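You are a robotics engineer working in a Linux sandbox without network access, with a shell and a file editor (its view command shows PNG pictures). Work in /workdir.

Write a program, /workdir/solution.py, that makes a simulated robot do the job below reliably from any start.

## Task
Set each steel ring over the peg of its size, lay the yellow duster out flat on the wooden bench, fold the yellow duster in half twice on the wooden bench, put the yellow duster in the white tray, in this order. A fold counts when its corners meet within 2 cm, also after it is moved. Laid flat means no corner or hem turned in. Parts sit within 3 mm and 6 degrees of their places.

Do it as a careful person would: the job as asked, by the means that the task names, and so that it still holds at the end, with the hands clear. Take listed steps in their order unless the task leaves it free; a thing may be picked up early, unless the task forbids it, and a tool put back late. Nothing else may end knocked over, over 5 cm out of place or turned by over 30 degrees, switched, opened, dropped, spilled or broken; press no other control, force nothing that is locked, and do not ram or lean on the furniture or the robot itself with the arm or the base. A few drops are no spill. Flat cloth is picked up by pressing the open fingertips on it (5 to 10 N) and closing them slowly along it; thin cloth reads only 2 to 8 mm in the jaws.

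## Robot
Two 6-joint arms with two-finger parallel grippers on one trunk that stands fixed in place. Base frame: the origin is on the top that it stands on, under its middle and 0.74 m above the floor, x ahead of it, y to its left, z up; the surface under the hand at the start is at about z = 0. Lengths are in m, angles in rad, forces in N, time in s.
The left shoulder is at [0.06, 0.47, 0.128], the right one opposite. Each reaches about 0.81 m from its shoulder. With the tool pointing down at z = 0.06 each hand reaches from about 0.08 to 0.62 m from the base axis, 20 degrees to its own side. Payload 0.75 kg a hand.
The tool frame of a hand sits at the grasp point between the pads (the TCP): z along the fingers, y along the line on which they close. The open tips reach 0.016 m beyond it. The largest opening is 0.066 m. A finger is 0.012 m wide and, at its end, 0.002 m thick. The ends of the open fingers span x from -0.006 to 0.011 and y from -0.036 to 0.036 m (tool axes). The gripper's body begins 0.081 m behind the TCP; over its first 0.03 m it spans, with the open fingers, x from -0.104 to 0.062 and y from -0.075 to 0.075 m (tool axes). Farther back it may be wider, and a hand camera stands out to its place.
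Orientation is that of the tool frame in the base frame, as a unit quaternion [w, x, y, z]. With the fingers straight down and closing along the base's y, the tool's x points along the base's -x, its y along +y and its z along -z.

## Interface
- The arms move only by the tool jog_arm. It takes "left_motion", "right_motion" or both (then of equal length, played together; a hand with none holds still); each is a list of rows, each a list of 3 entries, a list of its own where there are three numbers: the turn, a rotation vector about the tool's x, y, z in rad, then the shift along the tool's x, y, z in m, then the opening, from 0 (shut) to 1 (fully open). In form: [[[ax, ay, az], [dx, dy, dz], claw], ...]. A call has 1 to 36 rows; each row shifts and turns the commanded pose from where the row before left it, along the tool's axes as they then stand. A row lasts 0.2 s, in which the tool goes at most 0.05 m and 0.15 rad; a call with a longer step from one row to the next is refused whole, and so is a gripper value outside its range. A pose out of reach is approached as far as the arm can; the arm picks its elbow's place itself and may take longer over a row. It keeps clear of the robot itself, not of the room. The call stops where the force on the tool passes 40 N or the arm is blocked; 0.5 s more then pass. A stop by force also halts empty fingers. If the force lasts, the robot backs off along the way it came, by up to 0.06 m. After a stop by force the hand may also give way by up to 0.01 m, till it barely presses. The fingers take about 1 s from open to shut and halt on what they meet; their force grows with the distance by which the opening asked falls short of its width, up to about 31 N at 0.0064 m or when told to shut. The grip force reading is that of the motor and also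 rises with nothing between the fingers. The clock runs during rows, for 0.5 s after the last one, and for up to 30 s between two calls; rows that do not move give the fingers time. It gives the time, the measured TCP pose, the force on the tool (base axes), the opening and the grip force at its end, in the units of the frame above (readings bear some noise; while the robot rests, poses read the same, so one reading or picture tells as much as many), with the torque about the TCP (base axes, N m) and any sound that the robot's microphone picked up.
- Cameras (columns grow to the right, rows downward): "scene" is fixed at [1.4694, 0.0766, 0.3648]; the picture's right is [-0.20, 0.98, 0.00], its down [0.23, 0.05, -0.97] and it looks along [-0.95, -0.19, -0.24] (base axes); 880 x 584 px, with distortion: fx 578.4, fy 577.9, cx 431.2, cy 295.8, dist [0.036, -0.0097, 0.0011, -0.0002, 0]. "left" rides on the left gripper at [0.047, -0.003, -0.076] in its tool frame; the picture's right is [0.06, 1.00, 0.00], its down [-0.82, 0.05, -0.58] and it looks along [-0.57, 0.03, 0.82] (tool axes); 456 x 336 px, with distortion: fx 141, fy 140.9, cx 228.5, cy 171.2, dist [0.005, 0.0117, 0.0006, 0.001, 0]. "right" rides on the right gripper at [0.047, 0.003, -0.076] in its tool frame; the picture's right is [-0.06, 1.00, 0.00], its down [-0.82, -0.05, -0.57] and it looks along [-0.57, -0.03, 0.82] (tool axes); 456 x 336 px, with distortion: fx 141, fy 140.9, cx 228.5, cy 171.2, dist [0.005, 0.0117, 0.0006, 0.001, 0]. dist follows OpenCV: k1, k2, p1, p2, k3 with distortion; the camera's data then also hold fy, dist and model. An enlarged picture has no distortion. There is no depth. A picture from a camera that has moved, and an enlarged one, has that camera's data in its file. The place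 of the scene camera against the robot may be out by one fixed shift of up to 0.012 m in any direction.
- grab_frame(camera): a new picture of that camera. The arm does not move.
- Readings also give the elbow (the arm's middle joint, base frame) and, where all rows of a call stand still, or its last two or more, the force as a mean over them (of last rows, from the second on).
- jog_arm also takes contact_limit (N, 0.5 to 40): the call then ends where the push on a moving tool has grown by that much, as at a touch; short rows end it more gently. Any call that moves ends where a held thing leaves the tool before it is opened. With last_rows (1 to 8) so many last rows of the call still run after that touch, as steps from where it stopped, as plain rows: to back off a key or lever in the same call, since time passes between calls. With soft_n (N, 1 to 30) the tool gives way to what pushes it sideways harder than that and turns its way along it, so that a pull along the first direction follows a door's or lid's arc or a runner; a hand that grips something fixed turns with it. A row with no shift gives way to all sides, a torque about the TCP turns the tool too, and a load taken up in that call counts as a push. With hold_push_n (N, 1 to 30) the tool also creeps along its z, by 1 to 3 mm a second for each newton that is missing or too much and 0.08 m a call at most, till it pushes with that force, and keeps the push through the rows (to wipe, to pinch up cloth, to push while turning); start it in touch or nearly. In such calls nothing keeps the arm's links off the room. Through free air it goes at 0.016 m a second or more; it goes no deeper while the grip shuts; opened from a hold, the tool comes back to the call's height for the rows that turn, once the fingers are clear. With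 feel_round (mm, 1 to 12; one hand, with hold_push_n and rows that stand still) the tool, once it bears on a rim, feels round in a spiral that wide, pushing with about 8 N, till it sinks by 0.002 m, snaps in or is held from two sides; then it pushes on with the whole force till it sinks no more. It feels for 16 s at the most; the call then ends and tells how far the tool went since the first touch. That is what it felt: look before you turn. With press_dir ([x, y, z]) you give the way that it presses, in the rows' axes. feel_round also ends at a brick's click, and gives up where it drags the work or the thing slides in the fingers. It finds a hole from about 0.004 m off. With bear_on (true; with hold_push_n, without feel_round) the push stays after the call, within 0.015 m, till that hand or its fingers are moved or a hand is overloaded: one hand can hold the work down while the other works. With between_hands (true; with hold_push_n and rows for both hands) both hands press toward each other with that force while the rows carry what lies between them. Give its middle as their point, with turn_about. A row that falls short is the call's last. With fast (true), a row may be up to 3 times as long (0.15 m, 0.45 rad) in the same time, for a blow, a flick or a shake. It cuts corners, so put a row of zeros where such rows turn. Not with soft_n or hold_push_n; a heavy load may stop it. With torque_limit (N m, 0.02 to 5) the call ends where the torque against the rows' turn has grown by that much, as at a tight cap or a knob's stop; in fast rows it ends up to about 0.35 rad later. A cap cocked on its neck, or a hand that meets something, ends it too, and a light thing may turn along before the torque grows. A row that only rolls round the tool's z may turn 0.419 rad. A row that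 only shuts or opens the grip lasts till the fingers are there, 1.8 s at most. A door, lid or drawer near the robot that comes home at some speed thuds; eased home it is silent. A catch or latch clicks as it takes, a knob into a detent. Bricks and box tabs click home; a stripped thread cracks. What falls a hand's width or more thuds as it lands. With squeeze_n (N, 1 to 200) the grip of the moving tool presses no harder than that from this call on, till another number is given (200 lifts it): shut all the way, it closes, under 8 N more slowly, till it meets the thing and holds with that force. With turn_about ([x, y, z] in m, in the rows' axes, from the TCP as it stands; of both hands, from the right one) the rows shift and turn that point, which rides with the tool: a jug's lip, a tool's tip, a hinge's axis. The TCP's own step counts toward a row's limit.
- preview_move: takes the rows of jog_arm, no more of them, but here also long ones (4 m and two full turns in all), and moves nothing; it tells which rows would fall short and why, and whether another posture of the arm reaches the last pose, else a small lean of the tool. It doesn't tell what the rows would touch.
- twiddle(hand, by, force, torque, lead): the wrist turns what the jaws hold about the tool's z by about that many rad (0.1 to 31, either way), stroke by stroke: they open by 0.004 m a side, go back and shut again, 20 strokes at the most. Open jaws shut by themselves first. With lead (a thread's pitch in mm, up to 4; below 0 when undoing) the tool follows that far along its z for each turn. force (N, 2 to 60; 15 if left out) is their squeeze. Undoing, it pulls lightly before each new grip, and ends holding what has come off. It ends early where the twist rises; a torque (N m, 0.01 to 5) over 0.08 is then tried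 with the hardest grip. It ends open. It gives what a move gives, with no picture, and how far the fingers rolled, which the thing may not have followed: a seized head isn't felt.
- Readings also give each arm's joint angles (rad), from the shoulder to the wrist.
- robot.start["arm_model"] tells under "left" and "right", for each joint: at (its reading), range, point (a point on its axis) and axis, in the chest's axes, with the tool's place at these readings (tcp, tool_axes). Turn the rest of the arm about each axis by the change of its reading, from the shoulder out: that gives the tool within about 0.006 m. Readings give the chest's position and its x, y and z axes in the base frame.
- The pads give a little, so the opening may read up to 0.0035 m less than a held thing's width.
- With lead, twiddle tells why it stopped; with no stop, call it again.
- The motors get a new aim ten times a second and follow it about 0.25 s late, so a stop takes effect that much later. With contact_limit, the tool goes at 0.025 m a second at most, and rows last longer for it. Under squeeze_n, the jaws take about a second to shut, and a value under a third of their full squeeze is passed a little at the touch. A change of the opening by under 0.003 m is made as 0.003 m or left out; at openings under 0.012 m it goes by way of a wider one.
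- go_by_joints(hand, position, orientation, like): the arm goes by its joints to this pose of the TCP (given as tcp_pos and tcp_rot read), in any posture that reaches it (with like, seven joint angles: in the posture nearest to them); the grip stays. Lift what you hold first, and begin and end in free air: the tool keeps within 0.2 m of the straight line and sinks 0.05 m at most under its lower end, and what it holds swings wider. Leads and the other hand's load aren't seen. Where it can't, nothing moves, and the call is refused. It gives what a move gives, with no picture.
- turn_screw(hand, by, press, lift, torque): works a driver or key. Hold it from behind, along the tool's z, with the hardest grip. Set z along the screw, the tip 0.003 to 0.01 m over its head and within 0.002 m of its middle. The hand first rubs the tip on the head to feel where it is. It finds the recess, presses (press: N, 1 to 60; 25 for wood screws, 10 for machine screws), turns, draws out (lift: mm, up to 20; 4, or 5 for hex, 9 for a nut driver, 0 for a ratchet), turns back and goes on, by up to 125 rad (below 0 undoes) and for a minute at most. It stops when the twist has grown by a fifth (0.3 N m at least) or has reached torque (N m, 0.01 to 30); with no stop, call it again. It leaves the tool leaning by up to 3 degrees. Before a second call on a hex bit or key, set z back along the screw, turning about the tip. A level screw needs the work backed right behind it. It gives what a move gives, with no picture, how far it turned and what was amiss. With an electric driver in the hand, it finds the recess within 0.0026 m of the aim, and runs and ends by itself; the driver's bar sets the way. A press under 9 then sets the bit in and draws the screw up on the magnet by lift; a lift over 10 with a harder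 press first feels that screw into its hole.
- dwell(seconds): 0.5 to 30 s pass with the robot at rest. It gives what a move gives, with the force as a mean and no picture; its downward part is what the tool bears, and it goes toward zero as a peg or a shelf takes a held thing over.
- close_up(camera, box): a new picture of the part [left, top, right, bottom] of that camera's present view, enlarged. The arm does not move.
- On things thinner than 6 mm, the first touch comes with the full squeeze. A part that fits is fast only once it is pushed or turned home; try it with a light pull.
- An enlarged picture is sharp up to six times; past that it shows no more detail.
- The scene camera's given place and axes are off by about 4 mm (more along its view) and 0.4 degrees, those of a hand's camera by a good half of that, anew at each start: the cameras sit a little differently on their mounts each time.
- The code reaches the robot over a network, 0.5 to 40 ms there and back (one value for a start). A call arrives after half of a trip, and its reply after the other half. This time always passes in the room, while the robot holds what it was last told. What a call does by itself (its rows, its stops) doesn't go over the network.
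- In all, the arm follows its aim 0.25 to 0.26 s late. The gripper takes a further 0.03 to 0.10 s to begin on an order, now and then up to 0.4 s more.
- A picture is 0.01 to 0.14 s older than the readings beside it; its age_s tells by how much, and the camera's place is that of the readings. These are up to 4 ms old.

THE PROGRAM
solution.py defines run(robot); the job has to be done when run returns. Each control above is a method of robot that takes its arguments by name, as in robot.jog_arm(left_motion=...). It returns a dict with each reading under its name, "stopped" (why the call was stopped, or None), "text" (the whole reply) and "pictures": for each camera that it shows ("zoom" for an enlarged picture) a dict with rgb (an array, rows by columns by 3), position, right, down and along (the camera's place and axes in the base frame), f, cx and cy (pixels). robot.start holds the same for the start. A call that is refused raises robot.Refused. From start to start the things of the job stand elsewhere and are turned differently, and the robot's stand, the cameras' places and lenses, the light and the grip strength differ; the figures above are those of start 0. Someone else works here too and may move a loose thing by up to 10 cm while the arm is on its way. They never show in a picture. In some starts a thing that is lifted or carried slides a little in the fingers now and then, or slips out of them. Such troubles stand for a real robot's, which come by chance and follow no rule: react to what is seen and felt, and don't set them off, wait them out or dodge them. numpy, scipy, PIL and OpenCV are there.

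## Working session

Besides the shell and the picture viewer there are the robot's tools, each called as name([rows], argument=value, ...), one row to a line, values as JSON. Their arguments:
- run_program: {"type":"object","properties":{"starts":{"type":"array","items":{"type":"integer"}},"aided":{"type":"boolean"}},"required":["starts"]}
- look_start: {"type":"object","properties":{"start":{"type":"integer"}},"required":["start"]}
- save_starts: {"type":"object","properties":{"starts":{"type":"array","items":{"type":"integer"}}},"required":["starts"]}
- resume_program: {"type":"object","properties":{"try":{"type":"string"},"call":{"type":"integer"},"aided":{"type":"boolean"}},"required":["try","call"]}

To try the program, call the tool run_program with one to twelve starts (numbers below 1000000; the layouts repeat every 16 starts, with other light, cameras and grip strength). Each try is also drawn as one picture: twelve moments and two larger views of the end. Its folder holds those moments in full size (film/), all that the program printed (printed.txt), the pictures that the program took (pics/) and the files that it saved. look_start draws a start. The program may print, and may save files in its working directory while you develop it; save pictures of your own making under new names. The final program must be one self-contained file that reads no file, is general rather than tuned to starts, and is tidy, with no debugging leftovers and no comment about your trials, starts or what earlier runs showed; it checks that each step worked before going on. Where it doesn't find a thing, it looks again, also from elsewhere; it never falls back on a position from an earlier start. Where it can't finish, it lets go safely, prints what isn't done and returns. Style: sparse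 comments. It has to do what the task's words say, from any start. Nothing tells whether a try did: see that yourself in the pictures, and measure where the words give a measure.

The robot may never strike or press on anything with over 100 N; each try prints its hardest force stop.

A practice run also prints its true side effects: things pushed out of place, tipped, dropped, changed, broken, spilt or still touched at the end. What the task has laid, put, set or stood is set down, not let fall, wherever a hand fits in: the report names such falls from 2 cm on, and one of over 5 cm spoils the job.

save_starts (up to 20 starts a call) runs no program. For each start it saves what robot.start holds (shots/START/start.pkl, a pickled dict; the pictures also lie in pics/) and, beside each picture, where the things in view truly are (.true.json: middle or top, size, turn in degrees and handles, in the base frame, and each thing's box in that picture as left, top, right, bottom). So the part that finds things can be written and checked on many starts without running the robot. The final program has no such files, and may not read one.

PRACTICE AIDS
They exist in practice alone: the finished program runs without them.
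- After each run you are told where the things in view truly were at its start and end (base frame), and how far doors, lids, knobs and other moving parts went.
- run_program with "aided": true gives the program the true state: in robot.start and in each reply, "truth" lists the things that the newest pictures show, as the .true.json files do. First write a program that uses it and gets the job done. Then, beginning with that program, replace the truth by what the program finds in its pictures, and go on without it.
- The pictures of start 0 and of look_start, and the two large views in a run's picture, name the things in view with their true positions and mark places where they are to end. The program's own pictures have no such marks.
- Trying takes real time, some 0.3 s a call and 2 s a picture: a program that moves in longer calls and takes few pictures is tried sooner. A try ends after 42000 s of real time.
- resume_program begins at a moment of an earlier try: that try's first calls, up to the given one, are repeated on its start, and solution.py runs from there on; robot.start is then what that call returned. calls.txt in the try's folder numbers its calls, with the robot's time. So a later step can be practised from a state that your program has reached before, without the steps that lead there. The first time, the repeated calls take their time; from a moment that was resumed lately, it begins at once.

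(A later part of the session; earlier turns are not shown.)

```bash
cd /workdir; cat src/cloth.py
```

```text
NEAR = 0.15
AHEAD, LEFT = level(0.0), level(np.pi / 2)
LOOKOUTS = ((0.3, 0.1), (0.55, 0.1), (0.5, 0.35), (0.4, -0.15))
HOLDS = 0.0008
STYLES = {"plain": (0.008, [(0.0, 0.06)]), "wipe": (0.009, [(0.022, 0.003), (0.03, 0.055)]),
          "long": (0.009, [(0.04, 0.0), (0.048, 0.055)]), "topple": (0.018, [(0.015, -0.004), (0.036, -0.012), (0.04, 0.05)])}


def across(hand, corner, forward):
    """The yaw that closes the jaws along a corner's middle line and points most nearly forward."""
    yaws = heading(corner.inward) + np.array([0.5, -0.5]) * np.pi
    return max(yaws, key=lambda yaw: level(yaw) @ forward - 9 * (abs(wrap(yaw - hand.bearing(corner.tip))) > 2.6))


def tips_at(hand, point, yaw, tilt=0.0, roll=0.0, give=BOTH):
    """A pose with the lower edge of the fingertips at the point."""
    pose = hand.pose(np.array(point), yaw, tilt, TIP * UP, 0.006, roll, give)
    return moved(pose, -axes_of(pose)[:, 0] * np.clip(0.025 * pose[4], -0.005, 0.005))


def over(hand, corner, forward, depth, lean=0.0):
    """A pose with the fingertips that far inside a corner, the outer one lower by the lean."""
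    yaw = across(hand, corner, forward)
    roll = lean * np.sign(level(yaw + np.pi / 2) @ corner.inward)
    return tips_at(hand, corner.tip + depth * corner.inward, yaw, 0.0, roll, give=TILT)


def strain(hand, corner, forward):
    """How far the tool has to tilt to pinch a corner."""
    with suppress(Trouble):
        if norm((corner.tip - hand.shoulder)[:2]) > 0.21:
            return abs(over(hand, corner, forward, 0.01)[4])
    return np.pi


class Duster:
    """Lays the duster flat, folds it twice and puts it in the tray."""

    def __init__(self, body, lane):
        self.body, self.lane = body, lane
        self.spot = np.array([0.46, lane, 0.0])
        self.floor = {hand: 0.001 for hand in body.hands}
        self.depth = {}
        self.folds = 0
        self.smoothed = False
        self.failures = 0
        self.hung_by = None
        self.tray = None
        self.done = False

    def run(self):
        for _ in range(50):
            try:
                self.step(self.overview())
                self.failures = 0
            except Trouble as trouble:
                self.failures += 1
                pass  # PRINT
                log('TROUBLE', trouble)  # dev
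                self.let_go()
            if self.done:
                return

    def step(self, sheet):
        frame, corners = sheet.frame(), sheet.four()
        size, flaws = sides(frame), np.array([corner.flaw for corner in corners])
        dev_sheet(self, sheet)  # dev
        if sheet.area > 0.9 and size.min() > 0.27:
            self.folds = 0
            curled = flaws > V['curl']
            if curled.any() and not self.smoothed and sheet.area > 0.94:
                self.smoothed = True
                for index in np.flatnonzero(curled)[::-1]:
                    self.iron(frame[index])
            elif sheet.area > V['area'] and sides(corners).min() > V['side'] and flaws.max() < V['flaw']:
                self.first_fold(sheet)
            else:
                self.spread(sheet)
        elif self.folds == 1 and size[0] < 0.19 and size[1] < 0.33 and sheet.area > 0.36 and self.failures < 2:
            self.second_fold(sheet)
        elif self.folds == 2 and size.max() < 0.21 and sheet.area > 0.17 and self.failures < 2:
            if self.in_tray(sheet.outline, 0.012).all():
                self.done = True
            elif self.in_tray(sheet.outline, 0.03).any():
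                self.spread(sheet)
            else:
                self.stow(sheet)
        else:
            self.spread(sheet)

    def look(self, spot, distance):
        hand = self.body.left
        pose = hand.pose(spot, -np.pi / 2, 0.0, eye(distance, 0.13), give=BOTH)
        self.bring(hand, pose, 0.1, grip=JAW, hold=1)
        return self.body.picture(hand, spot, 0.75 / distance)

    def bring(self, hand, pose, height, **options):
        """Travels with one hand; the other gets out of the way unless it holds the duster."""
        if self.body.other(hand).grip:
            self.part()
            self.body.alone(hand, pose, height, **options)
        else:
            self.body.travel({hand: pose}, height, **options)

    def part(self):
        """Draws the right hand off sideways where the two stand too close to turn."""
        left, right = self.body.hands
        gap = at(right.aim - left.aim, 0.0)
        if norm(gap) < 0.2:
            lifted = moved(right.aim, 0.02 * unit(gap) + max(0.0, 0.08 - right.aim[2]) * UP)
            self.body.move({right: [lifted, moved(lifted, -0.22 * LEFT)]})

    def overview(self):
        DEV['tag'] = f'over{self.folds}'  # dev
        for spot in (self.spot, *(at(place, 0.0) for place in LOOKOUTS)):
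            with suppress(Trouble):
                for distance in ((0.5, 0.44, 0.32)[self.folds], 0.5, 0.53):
                    sheet = Sheet(self.look(spot, distance), spot, 0.3, 0.002 + 0.002 * self.folds)
                    spot = self.spot = sheet.middle
                    if sheet.whole:
                        break
                return sheet
        raise Trouble("the duster is not to be seen")

    def follow(self, legs, **options):
        """Moves the hands that hold the duster along a list of {hand: pose}."""
        if not self.body.move({hand: [leg[hand] for leg in legs] for hand in legs[0]}, **options):
            raise Trouble("the duster slipped or an arm was held up")

    def let_go(self):
        """Clears the empty hands away, lowers what the others hold and opens them."""
        body = self.body
        holding = [hand for hand in body.hands if hand.grip < 0.1]
        middle = np.mean([hand.tips for hand in holding or body.hands], 0)
        if holding and middle[2] > 0.075:
            with suppress(Trouble):
                for hand in set(body.hands) - set(holding):
                    body.travel({hand: hand.rest})
            shift = at(np.clip(middle[:2] - [0.7 * middle[2], 0], [0.2, self.lane - 0.1], [0.42, self.lane + 0.15]) - middle[:2], 0.0)
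            with suppress(Trouble):
                self.follow([{hand: tips_at(hand, at(hand.tips + shift, 0.04), *hand.aim[3:5]) for hand in holding}])
            self.spot = at(middle + shift, 0.0) + 0.08 * AHEAD
        with suppress(Trouble):
            if holding:
                body.move({hand: hand.aim for hand in holding}, grip=0.03)
            for hand in body.hands:
                body.rise(hand, 0.08)
            self.part()
            if body.right.aim[1] > -0.3:
                body.travel({body.right: body.right.rest}, grip=JAW)

    def take(self, corners, forward, opening=0.033, aside=0.0):
        """Looks closely at {hand: corner} and pinches each, or the place that far along its edge."""
        body, seen, places = self.body, dict(corners), {}
        for attempt in range(3):
            looks = {}
            for hand, corner in corners.items():
                place = corner.beside(forward[hand], aside)
                centre = (place.tip + corner.tip) / 2 + 0.015 * place.inward
                looks[hand] = centre, hand.pose(centre, across(hand, place, forward[hand]), spot=eye(0.19 + aside, 0.17 + aside), give=BOTH)
            body.travel({hand: pose for hand, (centre, pose) in looks.items()}, grip=JAW, hold=1)
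            for hand, corner in corners.items():
                DEV['tag'] = f"take {DEV['step']}"  # dev
                sheet = Sheet(body.picture(hand, looks[hand][0], 2.0), corner.beside(forward[hand], aside).tip, 0.12)
                seen[hand] = sheet.near(corner.tip, 0.045)
                if seen[hand] is None:
                    raise Trouble("a corner of the duster is not where it was")
                dev_tip(hand, corner, seen[hand])  # dev
                places[hand] = sheet.beside(seen[hand], forward[hand], aside)
            self.pinch({hand: places[hand] for hand in corners}, forward, opening, opening - 0.004, 0.0013, 6.5 + 1.5 * attempt)
            corners = {hand: seen[hand] for hand in corners if hand.width < HOLDS}
            if not corners:
                return seen
            opening += 0.004
        body.move({hand: hand.aim for hand in corners}, grip=0.03)
        raise Trouble("the duster cannot be pinched there")

    def press(self, poses, opening, layers, push):
        """Sets the open fingertips down at {hand: pose} until they push that hard."""
        body = self.body
        body.ease({hand: moved(pose, (0.008 + 0.003 * layers) * UP) for hand, pose in poses.items()}, 0.003, grip=opening)
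        body.move({hand: moved(hand.aim, (pose[2] + 0.001 * layers + self.floor[hand] - hand.now[2]) * UP)
                   for hand, pose in poses.items()}, speed=0.04)
        for _ in range(6):
            light = [hand for hand in poses if hand.force[2] < push]
            if light:
                body.move({hand: moved(hand.aim, -(push + 2.0 - max(2.0, hand.force[2])) / 2700 * UP) for hand in light})
        DEV['info'] = {hand: f'off {((hand.now - pose)[:3] * 1000).round(1)} roll {(hand.now - pose)[5] * 1000:.0f}/{pose[5] * 1000:.0f} tilt {pose[4]:.2f} F {hand.force[2]}' for hand, pose in poses.items()}  # dev

    def stroke(self, paths, openings):
        """Works the jaws slowly while the hands, from where they press, move as {hand: poses} do."""
        tracks = {hand: [(hand.aim + pose - path[0], opening / JAW) for pose, opening in zip(path, openings)]
                  for hand, path in paths.items()}
        if not self.body.play({hand: track[1:] + 2 * track[-1:] for hand, track in tracks.items()}):
            self.body.move({hand: hand.aim for hand in paths}, grip=openings[-1])

    def pinch(self, corners, forward, opening, depth, step, push):
        """Pushes the duster's edge up with the outer finger, which stands a step lower, shuts that far inside, and lifts."""
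        openings = np.linspace(opening, 0.0, int(opening / 0.006) + 2)
        paths = {hand: [over(hand, corner, forward[hand], np.interp(width, (0, opening), (depth, opening / 2 - 0.004)), lean=step / max(width, 0.028))
                        for width in openings] for hand, corner in corners.items()}
        self.press({hand: path[0] for hand, path in paths.items()}, opening, 1 + 2 * self.folds, push)
        for hand, path in paths.items():
            self.depth[hand] = 0.65 * opening
            if not self.folds:
                self.floor[hand] = np.clip(hand.now[2] - path[0][2] - 0.0003, self.floor[hand] - 0.006, self.floor[hand] + 0.002)
        self.stroke(paths, openings)
        lead = 0.0 if self.folds else 0.025
        self.body.move({hand: [moved(hand.aim, 0.016 * UP + lead / 6 * corner.inward), moved(hand.aim, 0.05 * UP + lead * corner.inward)]
                        for hand, corner in corners.items()}, speed=0.1)
        for hand in paths: dev_pinch(self.body, hand, opening, f'step {step * 1000:.1f} ' + DEV['info'][hand])  # dev

    def gather(self, hand, point, yaw, opening):
        """Pinches up what lies under the open fingers."""
        pose = tips_at(hand, point, yaw, give=TILT)
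        self.body.alone(hand, moved(pose, 0.06 * UP), 0.1)
        self.press({hand: pose}, opening, 4, 8.0)
        self.stroke({hand: [pose] * 11}, np.linspace(opening, 0.0, 11))
        self.body.shift(hand, 0.06 * UP, speed=0.08)
        dev_pinch(self.body, hand, opening, DEV['info'][hand])  # dev
        if hand.width < HOLDS:
            raise Trouble("the duster cannot be pinched there")

    def set_down(self, poses, outward, style):
        """Lowers what the hands hold to just over {hand: pose}, opens them and tips the raised edge over outward."""
        body = self.body
        lift, legs = STYLES[style]
        poses = {hand: moved(pose, (lift + self.floor[hand]) * UP - 0.55 * lift * outward[hand]) for hand, pose in poses.items()}
        self.follow([{hand: moved(pose, 0.012 * UP) for hand, pose in poses.items()}], speed=0.12)
        self.follow([{hand: moved(pose, (hand.aim - hand.now)[:3]) for hand, pose in poses.items()}], speed=0.08)
        dev_down(body, poses)  # dev
        body.move({hand: hand.aim for hand in poses}, grip=0.014 + max(hand.width for hand in poses))
        legs = [{hand: moved(hand.aim, run * outward[hand] + rise * UP) for hand in poses} for run, rise in legs]
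        body.move({hand: [leg[hand] for leg in legs] for hand in poses}, speed=0.08)

    def iron(self, corner):
        """Pins the duster with one finger and skims the other out over a corner."""
        DEV['step'] = 'iron'  # dev
        hand = min(self.body.hands, key=lambda hand: strain(hand, corner, level(hand.bearing(corner.tip))) - 0.1 * hand.sign)
        openings = np.linspace(0.012, JAW, 8)
        path = [over(hand, corner, level(hand.bearing(corner.tip)), V['pin'] - width / 2, lean=-V['skim']) for width in openings]
        self.bring(hand, moved(path[0], 0.04 * UP), 0.07, grip=openings[0])
        self.press({hand: path[0]}, openings[0], 1, 5.0)
        self.stroke({hand: path}, openings)
        log('IRON', hand.side, (corner.tip[:2] * 1000).round(), DEV['info'][hand], hand.force)  # dev
        self.body.shift(hand, 0.05 * UP, speed=0.1)

    def spread(self, sheet):
        left, right = self.body.hands
        folded, self.folds, self.smoothed = self.folds, 0, False
        pairs = []
        for ours, theirs in permutations(sheet.corners, 2):
            hem, length = unit(ours.tip - theirs.tip), norm(ours.tip - theirs.tip)
            facing = min((theirs.edges @ hem).max(), (ours.edges @ -hem).max())
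            if 0.24 < length < 0.31 and hem[1] > -0.1 and facing > 0.9 and max(ours.flaw, theirs.flaw) < 4.2:
                cost = ours.flaw + theirs.flaw + 100 * max(0.0, SIDE - 0.005 - length) + 2 * (1 - hem[1]) - 1.5 * (ours.tip + theirs.tip)[0]
                if max(strain(left, ours, -hem), strain(right, theirs, hem)) < 0.6:
                    pairs.append((cost, ours, theirs, hem))
        if pairs and self.failures < 2 and not folded:
            _, ours, theirs, hem = min(pairs, key=lambda pair: pair[0])
            DEV['step'] = 'pair'  # dev
            seen = self.take({left: ours, right: theirs}, {left: -hem, right: hem})
            self.lay_out(norm(seen[left].tip - seen[right].tip))
            return
        hung_by, self.hung_by = self.hung_by, None
        toward = level(left.bearing(sheet.middle))
        corners = [corner for corner in sheet.corners if strain(left, corner, toward) < 0.5 and corner.flaw < 9]
        if not corners or folded or self.failures % 3 == 2 or self.in_tray(sheet.outline, 0.03).any():
            self.shake_out(sheet)
            return

        def cost(corner):
            reach = max(0.0, norm(corner.tip - left.shoulder) - 0.42)
            return corner.flaw + 30 * reach - (15 * norm(corner.tip - sheet.middle) if hung_by is None else 70 * norm(corner.tip - hung_by))

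        corner = min(corners, key=cost)
        DEV['step'] = 'first'  # dev
        aside = corner.flaw < 4 and sheet.area > 0.36 and not self.failures
        self.take({left: corner}, {left: toward}, *((0.042, 0.05) if aside else (0.036,)))
        self.trail(left)
        self.open_up()

    def shake_out(self, sheet):
        """Hangs the duster up by its middle, so that a corner comes to show."""
        point = sheet.deepest()
        hand = self.body.left if norm((point - self.body.left.shoulder)[:2]) < 0.62 else self.body.right
        DEV['step'] = 'middle'  # dev
        self.gather(hand, point, hand.bearing(point), 0.055)
        if self.in_tray(sheet.outline, 0.03).any():
            self.follow([{hand: tips_at(hand, at(point, 0.33), hand.aim[3])}])
        self.trail(hand)
        self.let_go()

    def open_up(self):
        """Takes the corner that trails from the left hand, then its neighbour, and lays the duster out."""
        body, (left, right) = self.body, self.body.hands
        DEV['step'], DEV['tag'] = 'trail', 'trail'  # dev
        spot = at(left.tips, 0.0) - 0.32 * LEFT
        body.travel({right: right.pose(spot, np.pi / 2, 0.0, eye(0.33, 0.1), give=BOTH)}, grip=JAW)
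        sheet = Sheet(body.picture(right, spot, 1.8), spot, 0.24)
        dev_cloth('trail')  # dev
        corner = min(sheet.corners, key=lambda corner: corner.flaw - 70 * norm(corner.tip - left.tips), default=None)
        if corner is None or norm(corner.tip - left.tips) < 0.27 or strain(right, corner, level(0.5)) > 0.6:
            log('SHORT')  # dev
            self.let_go()
            return
        corner = self.take({right: corner}, {right: level(0.5)})[right]
        self.hung_by = None
        width = min(0.375, norm(corner.tip - left.tips) - 0.012)
        yaw = np.clip(right.aim[3], -0.3, 0.8)
        self.drape(width, min(0.26, SIDE ** 2 / (width + 0.03) - 0.011), {left: (-1.2, -1.57), right: (yaw, yaw)})
        body.move({left: left.aim}, grip=0.03)

        DEV['step'], DEV['tag'] = 'apex', 'apex'  # dev
        spot = self.spot = np.array([0.3, self.lane, 0.0])
        sheet = Sheet(self.look(spot, 0.42), spot, 0.25)
        dev_cloth('apex')  # dev
        held = at(right.tips, 0.0)
        corners = [corner for corner in sheet.corners if 0.19 < norm(corner.tip - held) < 0.3 and corner.tip[0] > NEAR + 0.09]
        corner = min(corners, key=lambda corner: corner.flaw - 30 * corner.tip[0], default=None)
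        if corner is None:
            raise Trouble("no second corner shows")
        corner = self.take({left: corner}, {left: unit(held - corner.tip)})[left]
        self.lay_out(norm(corner.tip - held) + 0.018)

    def trail(self, hand):
        """Lets the duster hang from one hand and draws it out on the bench, so that a corner trails."""
        yaw = -hand.sign * np.pi / 2
        start = hand.tips
        path = [((start[0] + 0.27) / 2, start[1], 0.2, 0.3), (0.27, -0.12 * hand.sign, 0.43, 0.9), (0.26, -0.13 * hand.sign, 0.4, 0.9),
                (0.25, 0.02 * hand.sign, 0.34, 0.7), (0.25, 0.2 * hand.sign, 0.19, 0.5), (0.25, 0.38 * hand.sign, 0.04, 0.4)]
        if hand is self.body.right:
            path = path[:3] + [(0.25, 0.0, 0.2, 0.5), (0.25, -0.1, 0.04, 0.3)]
        self.follow([{hand: tips_at(hand, point[:3], yaw, point[3])} for point in path], speed=0.2)
        self.hung_by = at(hand.tips, 0.0)
        self.spot = self.hung_by - 0.13 * hand.sign * LEFT

    def drape(self, width, length, yaws):
        """Hangs the duster between the hands and draws it down on the bench toward the robot."""
        def both(x, z, share, tilt):
            return {hand: tips_at(hand, (x, self.lane + hand.sign * width / 2, z), np.interp(share, (0, 1), yaws[hand]),
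                                  tilt * abs(np.sin(yaws[hand][0]))) for hand in yaws}

        knee = NEAR + length - 0.047
        middle = np.mean([hand.tips[0] for hand in yaws])
        self.follow([both((middle + 0.35) / 2, 0.16, 0, 0.3), both(knee + 0.03, length + 0.06, 0, 0.7),
                     both(knee + 0.17, length + 0.055, 0, 0.9)], hold=1)
        dev_hang(self.body)  # dev
        self.follow([both(knee + 0.18, length + 0.024, 0, 0.9), both(knee, length - 0.037, 0.15, 0.7),
                     both((knee + NEAR) / 2 + 0.01, length / 2, 0.55, 0.4), both(NEAR + 0.025, 0.035, 1, 0.1)], speed=0.15)

    def lay_out(self, hem):
        """Lays the duster out from two corners that were seen that far apart."""
        left, right = self.body.hands
        inset = sum(self.depth.values()) / np.sqrt(2)
        width = min(SIDE - 0.002, hem + 0.055) - inset
        self.drape(width, SIDE - 0.007, {left: (-1.15, -2.3), right: (1.15, 2.3)})
        corners = {hand: Corner((NEAR, self.lane + hand.sign * (width + inset) / 2), [AHEAD, -hand.sign * LEFT]) for hand in (left, right)}
        self.set_down({hand: tips_at(hand, corner.tip + self.depth[hand] * corner.inward, across(hand, corner, -hand.sign * LEFT))
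                       for hand, corner in corners.items()},
                      {hand: -corner.inward for hand, corner in corners.items()}, V['down0'])
        self.spot = np.array([NEAR + SIDE / 2, self.lane, 0.0])
        DEV['lays'] += 1; V.update(dict(area=0.92, side=0.26, flaw=5.5) if DEV['lays'] >= 3 else {})  # dev

    def first_fold(self, sheet):
        left, right = self.body.hands
        corners = sheet.four()
        DEV['step'] = 'fold1'  # dev
        lines = {left: (corners[2], corners[3]), right: (corners[0], corners[1])}
        depths = {hand: V['inset1'] - sheet.bulge(*pair) for hand, pair in lines.items()}
        self.crease(lines, depths, 0.0, V['open1'])
        self.hang(np.array([0.225, min(0.05, self.lane - 0.035), 0.0]), -AHEAD, V['open1'], V['down1'])

    def second_fold(self, sheet):
        left, right = self.body.hands
        pair = sheet.four()[1:3]
        DEV['step'] = 'fold2'  # dev
        depths = {left: V['inset2'] - sheet.bulge(*pair), right: -V['inset2'] - sheet.bulge(*pair, min)}
        gap = depths[right] - depths[left]
        if gap < 0.065:
            raise Trouble("the folded duster is too narrow")
        facing = V['facing']
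        tilt = next(tilt for tilt in np.arange(0.1, 1.0, 0.02) if (0.104 if facing else 0.062) * np.cos(tilt) - 0.097 * np.sin(tilt) < gap / 2 - 0.01)
        self.crease({left: pair, right: pair}, depths, tilt if facing else -tilt, V['open2'])
        self.hang(np.array([0.26, 0.1, 0.0]), LEFT, V['open2'], V['down2'])

    def crease(self, lines, depths, tilt, opening):
        """Pinches up a ridge at two places, each that deep on the line that halves the way between two corners."""
        body, (left, right) = self.body, self.body.hands

        def poses(shift, rise):
            places = {hand: halving(*lines[hand], depths[hand]) for hand in lines}
            line = unit(places[left] - places[right])
            return {hand: tips_at(hand, place + shift * hand.sign * line + rise * UP, heading(hand.sign * line * (1 if tilt < 0 else -1)),
                                  tilt - 0.22 * (tilt < 0 < rise and hand is right), give=ROLL if rise else TILT) for hand, place in places.items()}

        hovers = poses(0.03 * bool(tilt), 0.14)
        if tilt:
            body.travel({hand: np.r_[hand.rest[:3], hovers[hand][3:]] for hand in hovers})
        body.travel(hovers, grip=opening, hold=1)
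        for hand, pair in lines.items():
            DEV['tag'] = f"line {DEV['step']}"  # dev
            view = body.picture(hand, halving(*pair, 0.0), 1.5)
            lines[hand] = [Sheet(view, corner.tip, 0.09, 0.002 + 0.001 * self.folds).near(corner.tip, 0.04) for corner in pair]
            for old, new in zip(pair, lines[hand]): dev_tip(hand, old, new)  # dev
            if None in lines[hand]:
                raise Trouble("a corner of the duster is not where it was")
        places = poses(0.0, 0.0)
        body.move({hand: moved(pose, 0.04 * UP) for hand, pose in places.items()})
        self.press(places, opening, 1 + self.folds, V['push'])
        dev_ridge(body, 'before', False)  # dev
        openings = np.linspace(opening, 0.0, int(opening / V['pace']) + 1)
        self.stroke({hand: [pose] * len(openings) for hand, pose in places.items()}, openings)
        dev_ridge(body, 'after', True)  # dev
        body.move({hand: moved(hand.aim, 0.06 * UP) for hand in places}, speed=0.08)
        for hand in places: dev_pinch(self.body, hand, opening, DEV['info'][hand])  # dev
        if min(left.width, right.width) < HOLDS:
            raise Trouble("the duster cannot be pinched there")

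    def hang(self, end, way, opening, style):
        """Lifts the ridge until both halves hang, and draws them down on the bench that way, the fold leading."""
        left, right = self.body.hands
        middle, half = at(left.tips + right.tips, 0.0) / 2, at(left.tips - right.tips, 0.0) / 2
        swing = (heading(way) - heading(half)) % np.pi - np.pi / 2
        length, grips = (SIDE - opening) / 2, {hand: hand.aim[3:5] for hand in (left, right)}

        def both(point, z, share=1.0):
            return {hand: hand.pose(at(point + hand.sign * turn(share * swing * UP) @ half, z), yaw + share * swing, tilt, TIP * UP, 0.006, give=ROLL)
                    for hand, (yaw, tilt) in grips.items()}

        knee = end - (length - 0.035) * way
        self.follow([both(middle, length + 0.05, 0.0), both(knee - 0.16 * way, length + 0.05)], speed=0.12, hold=2)
        dev_hang(self.body)  # dev
        self.follow([both(knee - 0.16 * way, length + 0.022), both(knee, length - 0.04), both(end - 0.02 * way, 0.04)], speed=V['laying'])
        self.set_down(both(end, 0.001 + 0.002 * self.folds), dict.fromkeys(grips, way), style)
        self.folds += 1
        self.spot = end - 0.05 * way

    def in_tray(self, points, margin):
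        if self.tray is None:
            return np.zeros(len(points), bool)
        return abs((points - self.tray[:3]) @ turn(self.tray[3] * UP)).max(1) < TRAY + margin

    def see_tray(self):
        DEV['tag'] = 'tray'  # dev
        for place in ((0.55, self.lane + 0.25), (0.45, 0.42), (0.55, 0.1)):
            spot = at(place, 0.0)
            self.tray = find_tray(self.look(spot, 0.42), spot, 0.3)
            if self.tray is not None:
                return
        raise Trouble("the tray is not to be seen")

    def stow(self, sheet):
        """Tows the packet by its last fold along the bench and over the tray's rim."""
        hand, frame = self.body.left, sheet.frame()[2:]
        self.see_tray()
        DEV['step'] = 'stow'  # dev
        for opening, depth, step in (V['stow'], (0.044, 0.038, 0.0027), (0.048, 0.042, 0.002)):
            spot, forward = halving(*frame, 0.0), unit(frame[0].tip - frame[1].tip)
            self.bring(hand, hand.pose(spot, heading(forward), spot=eye(0.26, 0.1), give=BOTH), 0.1, grip=JAW, hold=1)
            DEV['tag'] = 'take stow'  # dev
            sheet = Sheet(self.body.picture(hand, spot, 1.7), spot, 0.22, 0.005)
            frame = sheet.frame()[2:]
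            place = Corner(halving(*frame, -sheet.bulge(*frame)), 2 * [np.cross(forward, UP)])
            self.pinch({hand: place}, {hand: forward}, opening, depth, step, 5.0)
            if hand.width > 2 * HOLDS:
                break
        else:
            raise Trouble("the duster cannot be pinched there")
        way = level(self.tray[3] + np.pi / 2 * np.round((hand.bearing(self.tray) - self.tray[3]) / (np.pi / 2)))
        path = [at(hand.tips, 0.03)] + [at(self.tray[:3] + run * way, z + self.floor[hand])
                                        for run, z in ((-0.33, 0.03), (-0.22, 0.035), (-0.15, 0.06), (-0.08, 0.06), (0.025, 0.04))]
        tail, legs = at(hand.tips, 0.0) - 0.08 * np.cross(UP, forward), []
        for first, last in zip(path, path[1:]):
            for point in np.linspace(first, last, int(norm(last - first) / 0.02) + 2)[1:]:
                tail = at(point, 0.0) + 0.08 * unit(tail - at(point, 0.0))
                legs.append({hand: tips_at(hand, point, heading(point - tail) - np.pi / 2)})
        self.follow(legs[:10], speed=0.11); dev_hang(self.body); legs = legs[10:]  # dev
        self.follow(legs, speed=0.11)
        self.set_down({hand: tips_at(hand, at(self.tray[:3] + 0.045 * way, 0.008), heading(way) - np.pi / 2)}, {hand: way}, V['down3'])
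        self.spot = self.tray[:3]
```

```bash
cd /workdir; cat src/rings.py
```

```text
GRASP = np.array([0.0, 0.0, 0.010])
RED = -0.22
TURNED = 2.45
SEARCH = (("right", (0.53, -0.26), 1.3), ("right", (0.3, -0.15), 0.3), ("right", (0.57, -0.17), None),
          ("right", (0.4, -0.03), None), ("left", (0.52, -0.1), -1.4), ("left", (0.3, 0.0), -0.6),
          ("left", (0.62, 0.04), None), ("right", (0.69, -0.13), TURNED), ("right", (0.71, -0.25), TURNED),
          ("right", (0.68, -0.03), TURNED), ("right", (0.2, -0.1), None), ("right", (0.55, -0.42), -0.9),
          ("left", (0.4, 0.22), None))


class Held:
    """A ring in the jaws: its middle in tool axes, and the tool's tilt that makes it level."""

    def __init__(self, hand, ring):
        pose = hand.now
        rot = axes_of(pose)
        axis = ring.axis @ rot
        self.bore = ring.bore
        self.middle = (ring.middle - pose[:3]) @ rot
        self.tilt = np.arctan2(-axis[0], -axis[2])


class Rings:
    """Finds the rings and sets each over its peg."""

    def __init__(self, body):
        self.body = body
        self.survey = Survey(body.hands)
        self.stand = None
        self.loose = {}
        self.seated = set()
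        self.axes = dict.fromkeys(BORES, UP)
        self.unseen = dict.fromkeys(BORES, 0)
        self.tried = {bore: [] for bore in BORES}

    def missing(self):
        return [bore for bore in BORES if bore not in self.seated]

    def run(self):
        for count in range(32):
            if not self.missing():
                return
            if DEV['t'] > DEV.get('simlimit', 1e9): return  # dev
            try:
                if self.stand is None or not self.loose:
                    self.search(*((1, 0.012) if count else (6, 0.05)))
                self.fetch(min(self.loose, key=self.effort))
            except Trouble as trouble:
                pass  # PRINT
                log('TROUBLE', trouble)  # dev

    def effort(self, bore):
        return norm(self.loose[bore].place[:3] - self.body.right.shoulder) + 0.1 * len(self.tried[bore])

    @contextmanager
    def watching(self, hand, point, distance, yaw=None):
        """Holds the camera over a point. Turned round, the hand sees a far one from above, between its fingers."""
        body, bearing = self.body, hand.bearing(point)
        if yaw != TURNED:
            body.alone(hand, hand.pose(point, yaw, spot=eye(distance, 0.24 - distance / 4)), 0.8 * distance - 0.05, grip=JAW, hold=1)
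            yield
            return
        way = [hand.pose(at(hand.shoulder + 0.46 * level(bearing), 0.2), bearing + swing) for swing in (0.0, TURNED)]
        point = at(hand.shoulder + limited(at(point - hand.shoulder, 0.0), 0.715), point[2])
        pose = hand.pose(point, bearing + TURNED, spot=eye(0.25, 0.9), spare=0.02, give=BOTH)
        body.alone(hand, way[0], 0.2, grip=JAW)
        body.move({hand: [way[1], pose]}, hold=2)
        try:
            yield
        finally:
            body.move({hand: way[::-1]})

    def search(self, least, slack):
        """Looks over the bench until the stand and a ring are known."""
        for count, (side, place, yaw) in enumerate(SEARCH):
            if count >= least and self.stand and self.loose:
                return
            hand, centre = getattr(self.body, side), at(place, 0.0)
            with suppress(Trouble):
                with self.watching(hand, centre, 0.35, yaw):
                    DEV['tag'] = 'survey'  # dev
                    view = self.body.picture(hand, centre, 1.4)
                    for top in self.spots(view, centre, 0.3, 0.34 if least > 1 else 0.24)[:8]:
                        DEV['tag'] = 'spot'  # dev
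                        close = self.body.picture(hand, top, min(6.0, 24 * norm(top - view.pos)))
                        self.note(close, fit_ring(close, top, 0.005 if least > 1 else 0.009, self.missing()), slack)
                self.survey.solve()
                view.locate()
                self.see_stand(view, centre, slack)
                self.survey.solve()
            dev_marks(self)  # dev
        if self.stand is None or not self.loose:
            raise Trouble("the stand or the rings are not to be seen")

    def spots(self, view, centre, half, least=0.3):
        """Tops of what may be rings, apart from those that are done."""
        tops = []
        for top in spot_rings(view, centre, half, least):
            raised = view.ground(view.project(top), SEAT + THICK)
            pegs = [bore for bore in BORES if self.stand and norm(raised - peg_top(self.stand.place, bore)) < 0.016]
            if not self.seated.intersection(pegs) and view.clear(top + 0.011 * ROUND).all():
                tops.append(raised if pegs else top)
        return tops

    def see_stand(self, view, centre, slack):
        fits = {bore: fit_peg(view, top, bore, 0.004) for bore, top in spot_pegs(view, centre, 0.3).items()}
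        tops = {bore: top for bore, (top, score) in fits.items() if score > 0.5}
        log('   pegs', {b: round(float(s), 2) for b, (t, s) in fits.items()})  # dev
        if len(tops) < 4:
            return
        first, last = max(tops), min(tops)
        yaw = heading(tops[last] - tops[first])
        place = np.r_[tops[first] - PEG_PLACE[first] * level(yaw), yaw]
        off = 0.0 if self.stand is None else norm((place - self.stand.place)[:2])
        stretch = norm(tops[last] - tops[first]) / (PEG_PLACE[last] - PEG_PLACE[first])
        if len(tops) < 6 and (abs(stretch - 1) > 0.04 or 0.025 < off < 0.07):
            return
        if self.stand is None or off > 1.5 * slack:
            self.stand = Mark(place, PEG_TOP, 0.0003)
        for bore, top in tops.items():
            self.survey.add(view, self.stand, top, PEG_PLACE[bore])

    def note(self, view, ring, slack):
        """Keeps a sighting of a ring; False if it is a poor one or the ring is on its peg."""
        log('   ring', ring.bore, ring.top, round(np.degrees(ring.tilt)), round(ring.score, 2))  # dev
        if ring.score < 0.62 or view.clear(ring.top + ROUND * OUTER[ring.bore] / 2).mean() < 0.9:
            return False
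        if self.stand and self.sits(view, ring):
            self.seated.add(ring.bore)
            self.loose.pop(ring.bore, None)
            return False
        mark = self.loose.get(ring.bore)
        if mark is None or norm(mark.place[:3] - ring.top) > slack:
            rivals = [bore for bore, other in self.loose.items() if norm(other.place[:3] - ring.top) < 0.025]
            if (mark or rivals) and norm(ring.top - view.pos) > 0.42:
                return False
            self.loose = {bore: other for bore, other in self.loose.items() if bore not in rivals}
            mark = self.loose[ring.bore] = Mark(np.r_[ring.top, 0.0], THICK + BOARD / 2, 0.006)
        self.survey.add(view, mark, ring.top, ranged=True)
        self.axes[ring.bore] = ring.axis
        return True

    def sits(self, view, ring, peg=None, leeway=0.004):
        peg = peg_top(self.stand.place, ring.bore) if peg is None else peg
        off = norm((view.ground(view.project(ring.top), SEAT + THICK) - peg)[:2])
        return off < leeway and ring.tilt < 0.15 and ring.top[2] < SEAT + THICK + 0.011

    def fetch(self, bore):
        body, top = self.body, self.loose[bore].place[:3]

        def lean(hand):
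            try:
                return hand.pose(top, spot=GRASP, spare=0.003)[4]
            except Trouble:
                return np.pi

        hand = body.right if lean(body.right) <= max(0.7, lean(body.left)) else body.left
        view, ring = self.inspect(hand, bore)
        held = self.grasp(hand, view, ring)
        try:
            if hand is body.right and self.seat(hand, held):
                return
        except Trouble:
            self.stage(hand, held)
            raise
        self.stage(hand, held)

    def inspect(self, hand, bore):
        """A last close look at a ring, which follows it if it has been moved."""
        mark = self.loose.pop(bore)
        top = mark.place[:3]
        for _ in range(3):
            averted = self.axes[bore] @ level(hand.bearing(top)) > (0.15 if self.tried[bore] else 0.3)
            turned = norm((top - hand.shoulder)[:2]) > 0.64 and averted != self.unseen[bore] % 2
            with self.watching(hand, top, 0.17, TURNED if turned else None):
                DEV['tag'] = f'ring{bore}'  # dev
                view = self.body.picture(hand, top, 5.0 if turned else 3.0)
                ring = fit_ring(view, top, 0.009, self.missing())
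                found = ring.score > 0.62 and abs(ring.top[2] - top[2]) < 0.012
                wide = None if found else self.body.picture(hand, top, 1.2)
            if found:
                if ring.bore == bore:
                    self.loose[bore] = mark
                if not self.note(view, ring, 0.007):
                    raise Trouble("that ring needs no moving")
                mark = self.loose.pop(ring.bore)
                self.survey.solve()
                rest = THICK + self.ground_under(view, ring, mark.place[2])
                rests = ring.tilt < 0.1 and abs(mark.place[2] - rest) < 0.011
                if rests:
                    mark.height, mark.leeway = rest, 0.0005
                    self.survey.solve()
                view.locate()
                return view, Ring(mark.place[:3], ring.lean * (not rests), ring.bore, ring.score)
            spots = [spot for spot in self.spots(wide, top, 0.15)
                     if all(norm(spot - other.place[:3]) > 0.025 for other in self.loose.values())]
            if not spots:
                break
            top = min(spots, key=lambda spot: norm(spot - top))
        self.unseen[bore] += 1
        raise Trouble(f"the {bore} mm ring is not where it was")

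    @staticmethod
    def ground_under(view, ring, z):
        """Height of what a level ring lies on, told by the colour round it."""
        around = ring.top - THICK * UP + ROUND * (OUTER[ring.bore] / 2 + 0.008)
        red = (yellowness(view.sample(view.logs, view.project(around))) < RED).mean()
        return BOARD * (red > 0.55 or (red > 0.15 and z > THICK + BOARD / 2))

    def clutter(self, view, centre, half, boards):
        """Places round a point, and which of them something stands on."""
        places, logs, valid = view.plan(centre, half)
        hue = yellowness(logs)
        taken = valid & ((hue > 0.35) | (boards & (hue < RED)))
        for bore, mark in self.loose.items():
            taken |= norm((places - mark.place[:3])[..., :2]) < OUTER[bore] / 2 + 0.003
        if self.stand and centre[2] < SEAT:
            along = (places - self.stand.place[:3]) @ turn(self.stand.place[3] * UP)
            taken |= (abs(along[..., 0] - 0.12) < 0.162) & (abs(along[..., 1]) < 0.035 - 0.05 * along[..., 0])
        return places, taken

    def grasp(self, hand, view, ring):
        body = self.body
        radius = OUTER[ring.bore] / 2
        opening = min(JAW, 2 * radius + 0.02)
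        places, taken = self.clutter(view, at(ring.middle, max(0.0, ring.middle[2] - THICK / 2)), 0.06, ring.middle[2] < 0.013)
        wanted = body.right.pose(peg_top(self.stand.place, ring.bore) + 0.03 * UP, spot=GRASP)[4]
        choices = []
        for swing in np.radians(np.arange(-90, 91, 10)):
            yaw = hand.bearing(ring.middle) + swing
            ahead, aside = ring.axis @ level(yaw), ring.axis @ level(yaw + np.pi / 2)
            tilt = np.clip(wanted - np.arcsin(ahead), -0.45, 0.6)
            try:
                pose = hand.pose(ring.middle + (0.002 + 0.003 * ring.tilt) * UP, yaw, tilt, GRASP, 0.006)
            except Trouble:
                continue
            local = abs((places - ring.middle) @ turn(yaw * UP))
            fingers = (local[..., 0] < 0.011) & (local[..., 1] > radius) & (local[..., 1] < opening / 2 + 0.007)
            cost = 6 * taken[fingers].mean() + 0.25 * swing ** 2 + 3 * abs(aside) + 3 * abs(pose[4] - tilt)
            cost += sum(np.cos(yaw - tried) ** 6 for tried in self.tried[ring.bore][-3:])
            choices.append((cost + 20 * max(0.0, abs(pose[4]) - 0.85), pose))
        if not choices:
            raise Trouble(f"the {ring.bore} mm ring is out of reach")
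        pose = min(choices, key=lambda choice: choice[0])[1]
        dev_grasp(hand, ring, pose)  # dev
        body.ease({hand: moved(pose, (0.016 + radius * np.sin(ring.tilt) / 2) * UP)}, 0.0025, grip=opening)
        for push in range(3):
            if hand.now[2] < pose[2] + 0.002 or (push and hand.force[2] > 9):
                break
            body.shift(hand, (pose[2] - hand.now[2]) * UP, speed=0.06)
        if hand.now[2] < pose[2] + 0.006 + 0.008 * ring.tilt:
            body.move({hand: hand.aim}, grip=0.0)
            if -0.004 < hand.width - 2 * radius < 0.0013:
                held = Held(hand, ring)
                body.rise(hand, hand.now[2] + 0.02)
                return held
            body.move({hand: hand.aim}, grip=opening)
        body.rise(hand, pose[2] + 0.035)
        self.tried[ring.bore].append(pose[3])
        self.loose[ring.bore] = Mark(np.r_[ring.top, 0.0], ring.top[2], 0.006)
        raise Trouble(f"the {ring.bore} mm ring was not gripped well")

    @staticmethod
    def check_grip(hand, held):
        if hand.width < OUTER[held.bore] - 0.008:
            raise Trouble(f"the {held.bore} mm ring slipped out")

    def stage(self, hand, held):
        """Sets a held ring down on free bench, where the right hand can take it squarely."""
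        body, centre = self.body, np.array([0.26, -0.04, 0.0])
        if hand.width < 0.015:
            return
        tilt = np.clip(held.tilt, -0.4, 0.85)
        body.alone(hand, hand.pose(at(centre, 0.05) + 0.07 * level(hand.bearing(centre)), tilt=tilt, spot=held.middle), 0.1)
        self.check_grip(hand, held)
        DEV['tag'] = 'stage'  # dev
        view = body.picture(hand, centre, 1.0)
        places, taken = self.clutter(view, centre, 0.12, True)
        for top in spot_rings(view, centre, 0.14):
            taken |= norm(places - top) < 0.03
        room = np.minimum(cv2.distanceTransform((~taken).astype(np.uint8), cv2.DIST_L2, 5) * GRID, 0.06)
        spot = places[np.unravel_index((room - 0.3 * norm(places - centre)).argmax(), room.shape)]
        lowest = THICK / 2 + OUTER[held.bore] / 2 * abs(np.sin(tilt - held.tilt))
        pose = hand.pose(at(spot, lowest + 0.008), tilt=tilt, spot=held.middle, spare=0.003)
        body.move({hand: moved(pose, 0.05 * UP)})
        body.ease({hand: pose}, 0.006)
        body.shift(hand, -0.007 * UP)
        body.move({hand: hand.aim}, grip=OUTER[held.bore] + 0.016)
        body.rise(hand, hand.now[2] + 0.03)
        self.loose[held.bore] = Mark(np.r_[at(spot, THICK), 0.0], THICK, 0.006)

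    def sight(self, hand, held):
        """Measures the peg and the held ring in one picture."""
        top = peg_top(self.stand.place, held.bore)
        self.body.travel({hand: hand.pose(top, tilt=held.tilt, spot=eye(0.14, -0.02))}, 0.1, hold=1)
        self.check_grip(hand, held)
        rot = axes_of(hand.now)
        guess = hand.now[:3] + rot @ held.middle + THICK / 2 * UP
        DEV['tag'] = f'peg{held.bore}'  # dev
        view = self.body.picture(hand, 0.35 * top + 0.65 * guess, 2.2)
        peg, score = fit_peg(view, top, held.bore, 0.008)
        log('   peg', (peg - top) * 1000, round(score, 2))  # dev
        if score < 0.45:
            self.stand, stand = None, self.stand
            self.see_stand(self.body.picture(hand, top, 1.0), top, 0.0)
            raise Trouble(f"the {held.bore} mm peg is not where it was")
        if norm(peg - top) > 0.004:
            self.stand = Mark(self.stand.place + np.r_[peg - top, 0.0], PEG_TOP, 0.0003)
        self.survey.add(view, self.stand, peg, PEG_PLACE[held.bore])
        self.survey.solve()
        pixel = view.project(peg)
        view.locate()
        ring = fit_ring(view, guess, 0.009, [held.bore], 0.004, known=True)
        peg = view.ground(pixel, PEG_TOP)
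        dev_held(hand, held, ring, peg)  # dev
        if ring.score < 0.3:
            raise Trouble(f"the {held.bore} mm ring is not to be seen in the jaws")
        return peg, Held(hand, ring)

    def seat(self, hand, held):
        """Brings a held ring down over its peg. False if it has to be gripped anew."""
        body = self.body
        for dither in (0.0, -0.0012, 0.0012):
            top = peg_top(self.stand.place, held.bore)
            if not -0.3 < held.tilt < 0.6 or hand.pose(top + 0.025 * UP, None, held.tilt, held.middle, 0.003)[4] > held.tilt + 0.05:
                return False
            peg, seen = self.sight(hand, held)
            held.middle = seen.middle
            held.tilt += (seen.tilt - held.tilt) * (1.0 if abs(seen.tilt - held.tilt) > 0.05 else 0.7)
            over = peg + (THICK / 2 + 0.004) * UP + dither * level(hand.bearing(peg))
            goal = hand.pose(over, None, held.tilt, held.middle, 0.003)
            if goal[4] > held.tilt + 0.05 or held.tilt > 0.7:
                return False
            body.ease({hand: goal}, 0.0009)
            self.check_grip(hand, held)
            dev_over(self, hand, held, peg)  # dev
            for step in (0.008, 0.006, 0.005, 0.004, 0.004):
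                body.shift(hand, -step * UP)
                sunk = goal[2] - hand.now[2]
                log('   sunk', (hand.now - goal) * 1000)  # dev
                if sunk > 0.0155 or hand.force[2] > 11:
                    break
            if sunk > 0.0125:
                body.move({hand: hand.aim}, grip=OUTER[held.bore] + 0.012)
                self.confirm(hand, held.bore, peg)
                return True
            body.rise(hand, goal[2] + 0.012)
        return False

    def confirm(self, hand, bore, peg):
        top = at(peg, SEAT + THICK)
        self.body.move({hand: [moved(hand.aim, 0.045 * UP), hand.pose(top, tilt=0.2, spot=eye(0.16, 0.25))]}, hold=1)
        DEV['tag'] = f'placed{bore}'  # dev
        view = self.body.picture(hand, top, 3.0)
        ring = fit_ring(view, top, 0.012, [bore], known=True)
        dev_placed(view, ring, peg)  # dev
        if ring.score > 0.35 and self.sits(view, ring, peg):
            self.seated.add(bore)
        else:
            self.loose[bore] = Mark(np.r_[ring.top, 0.0], ring.top[2], 0.006)
```

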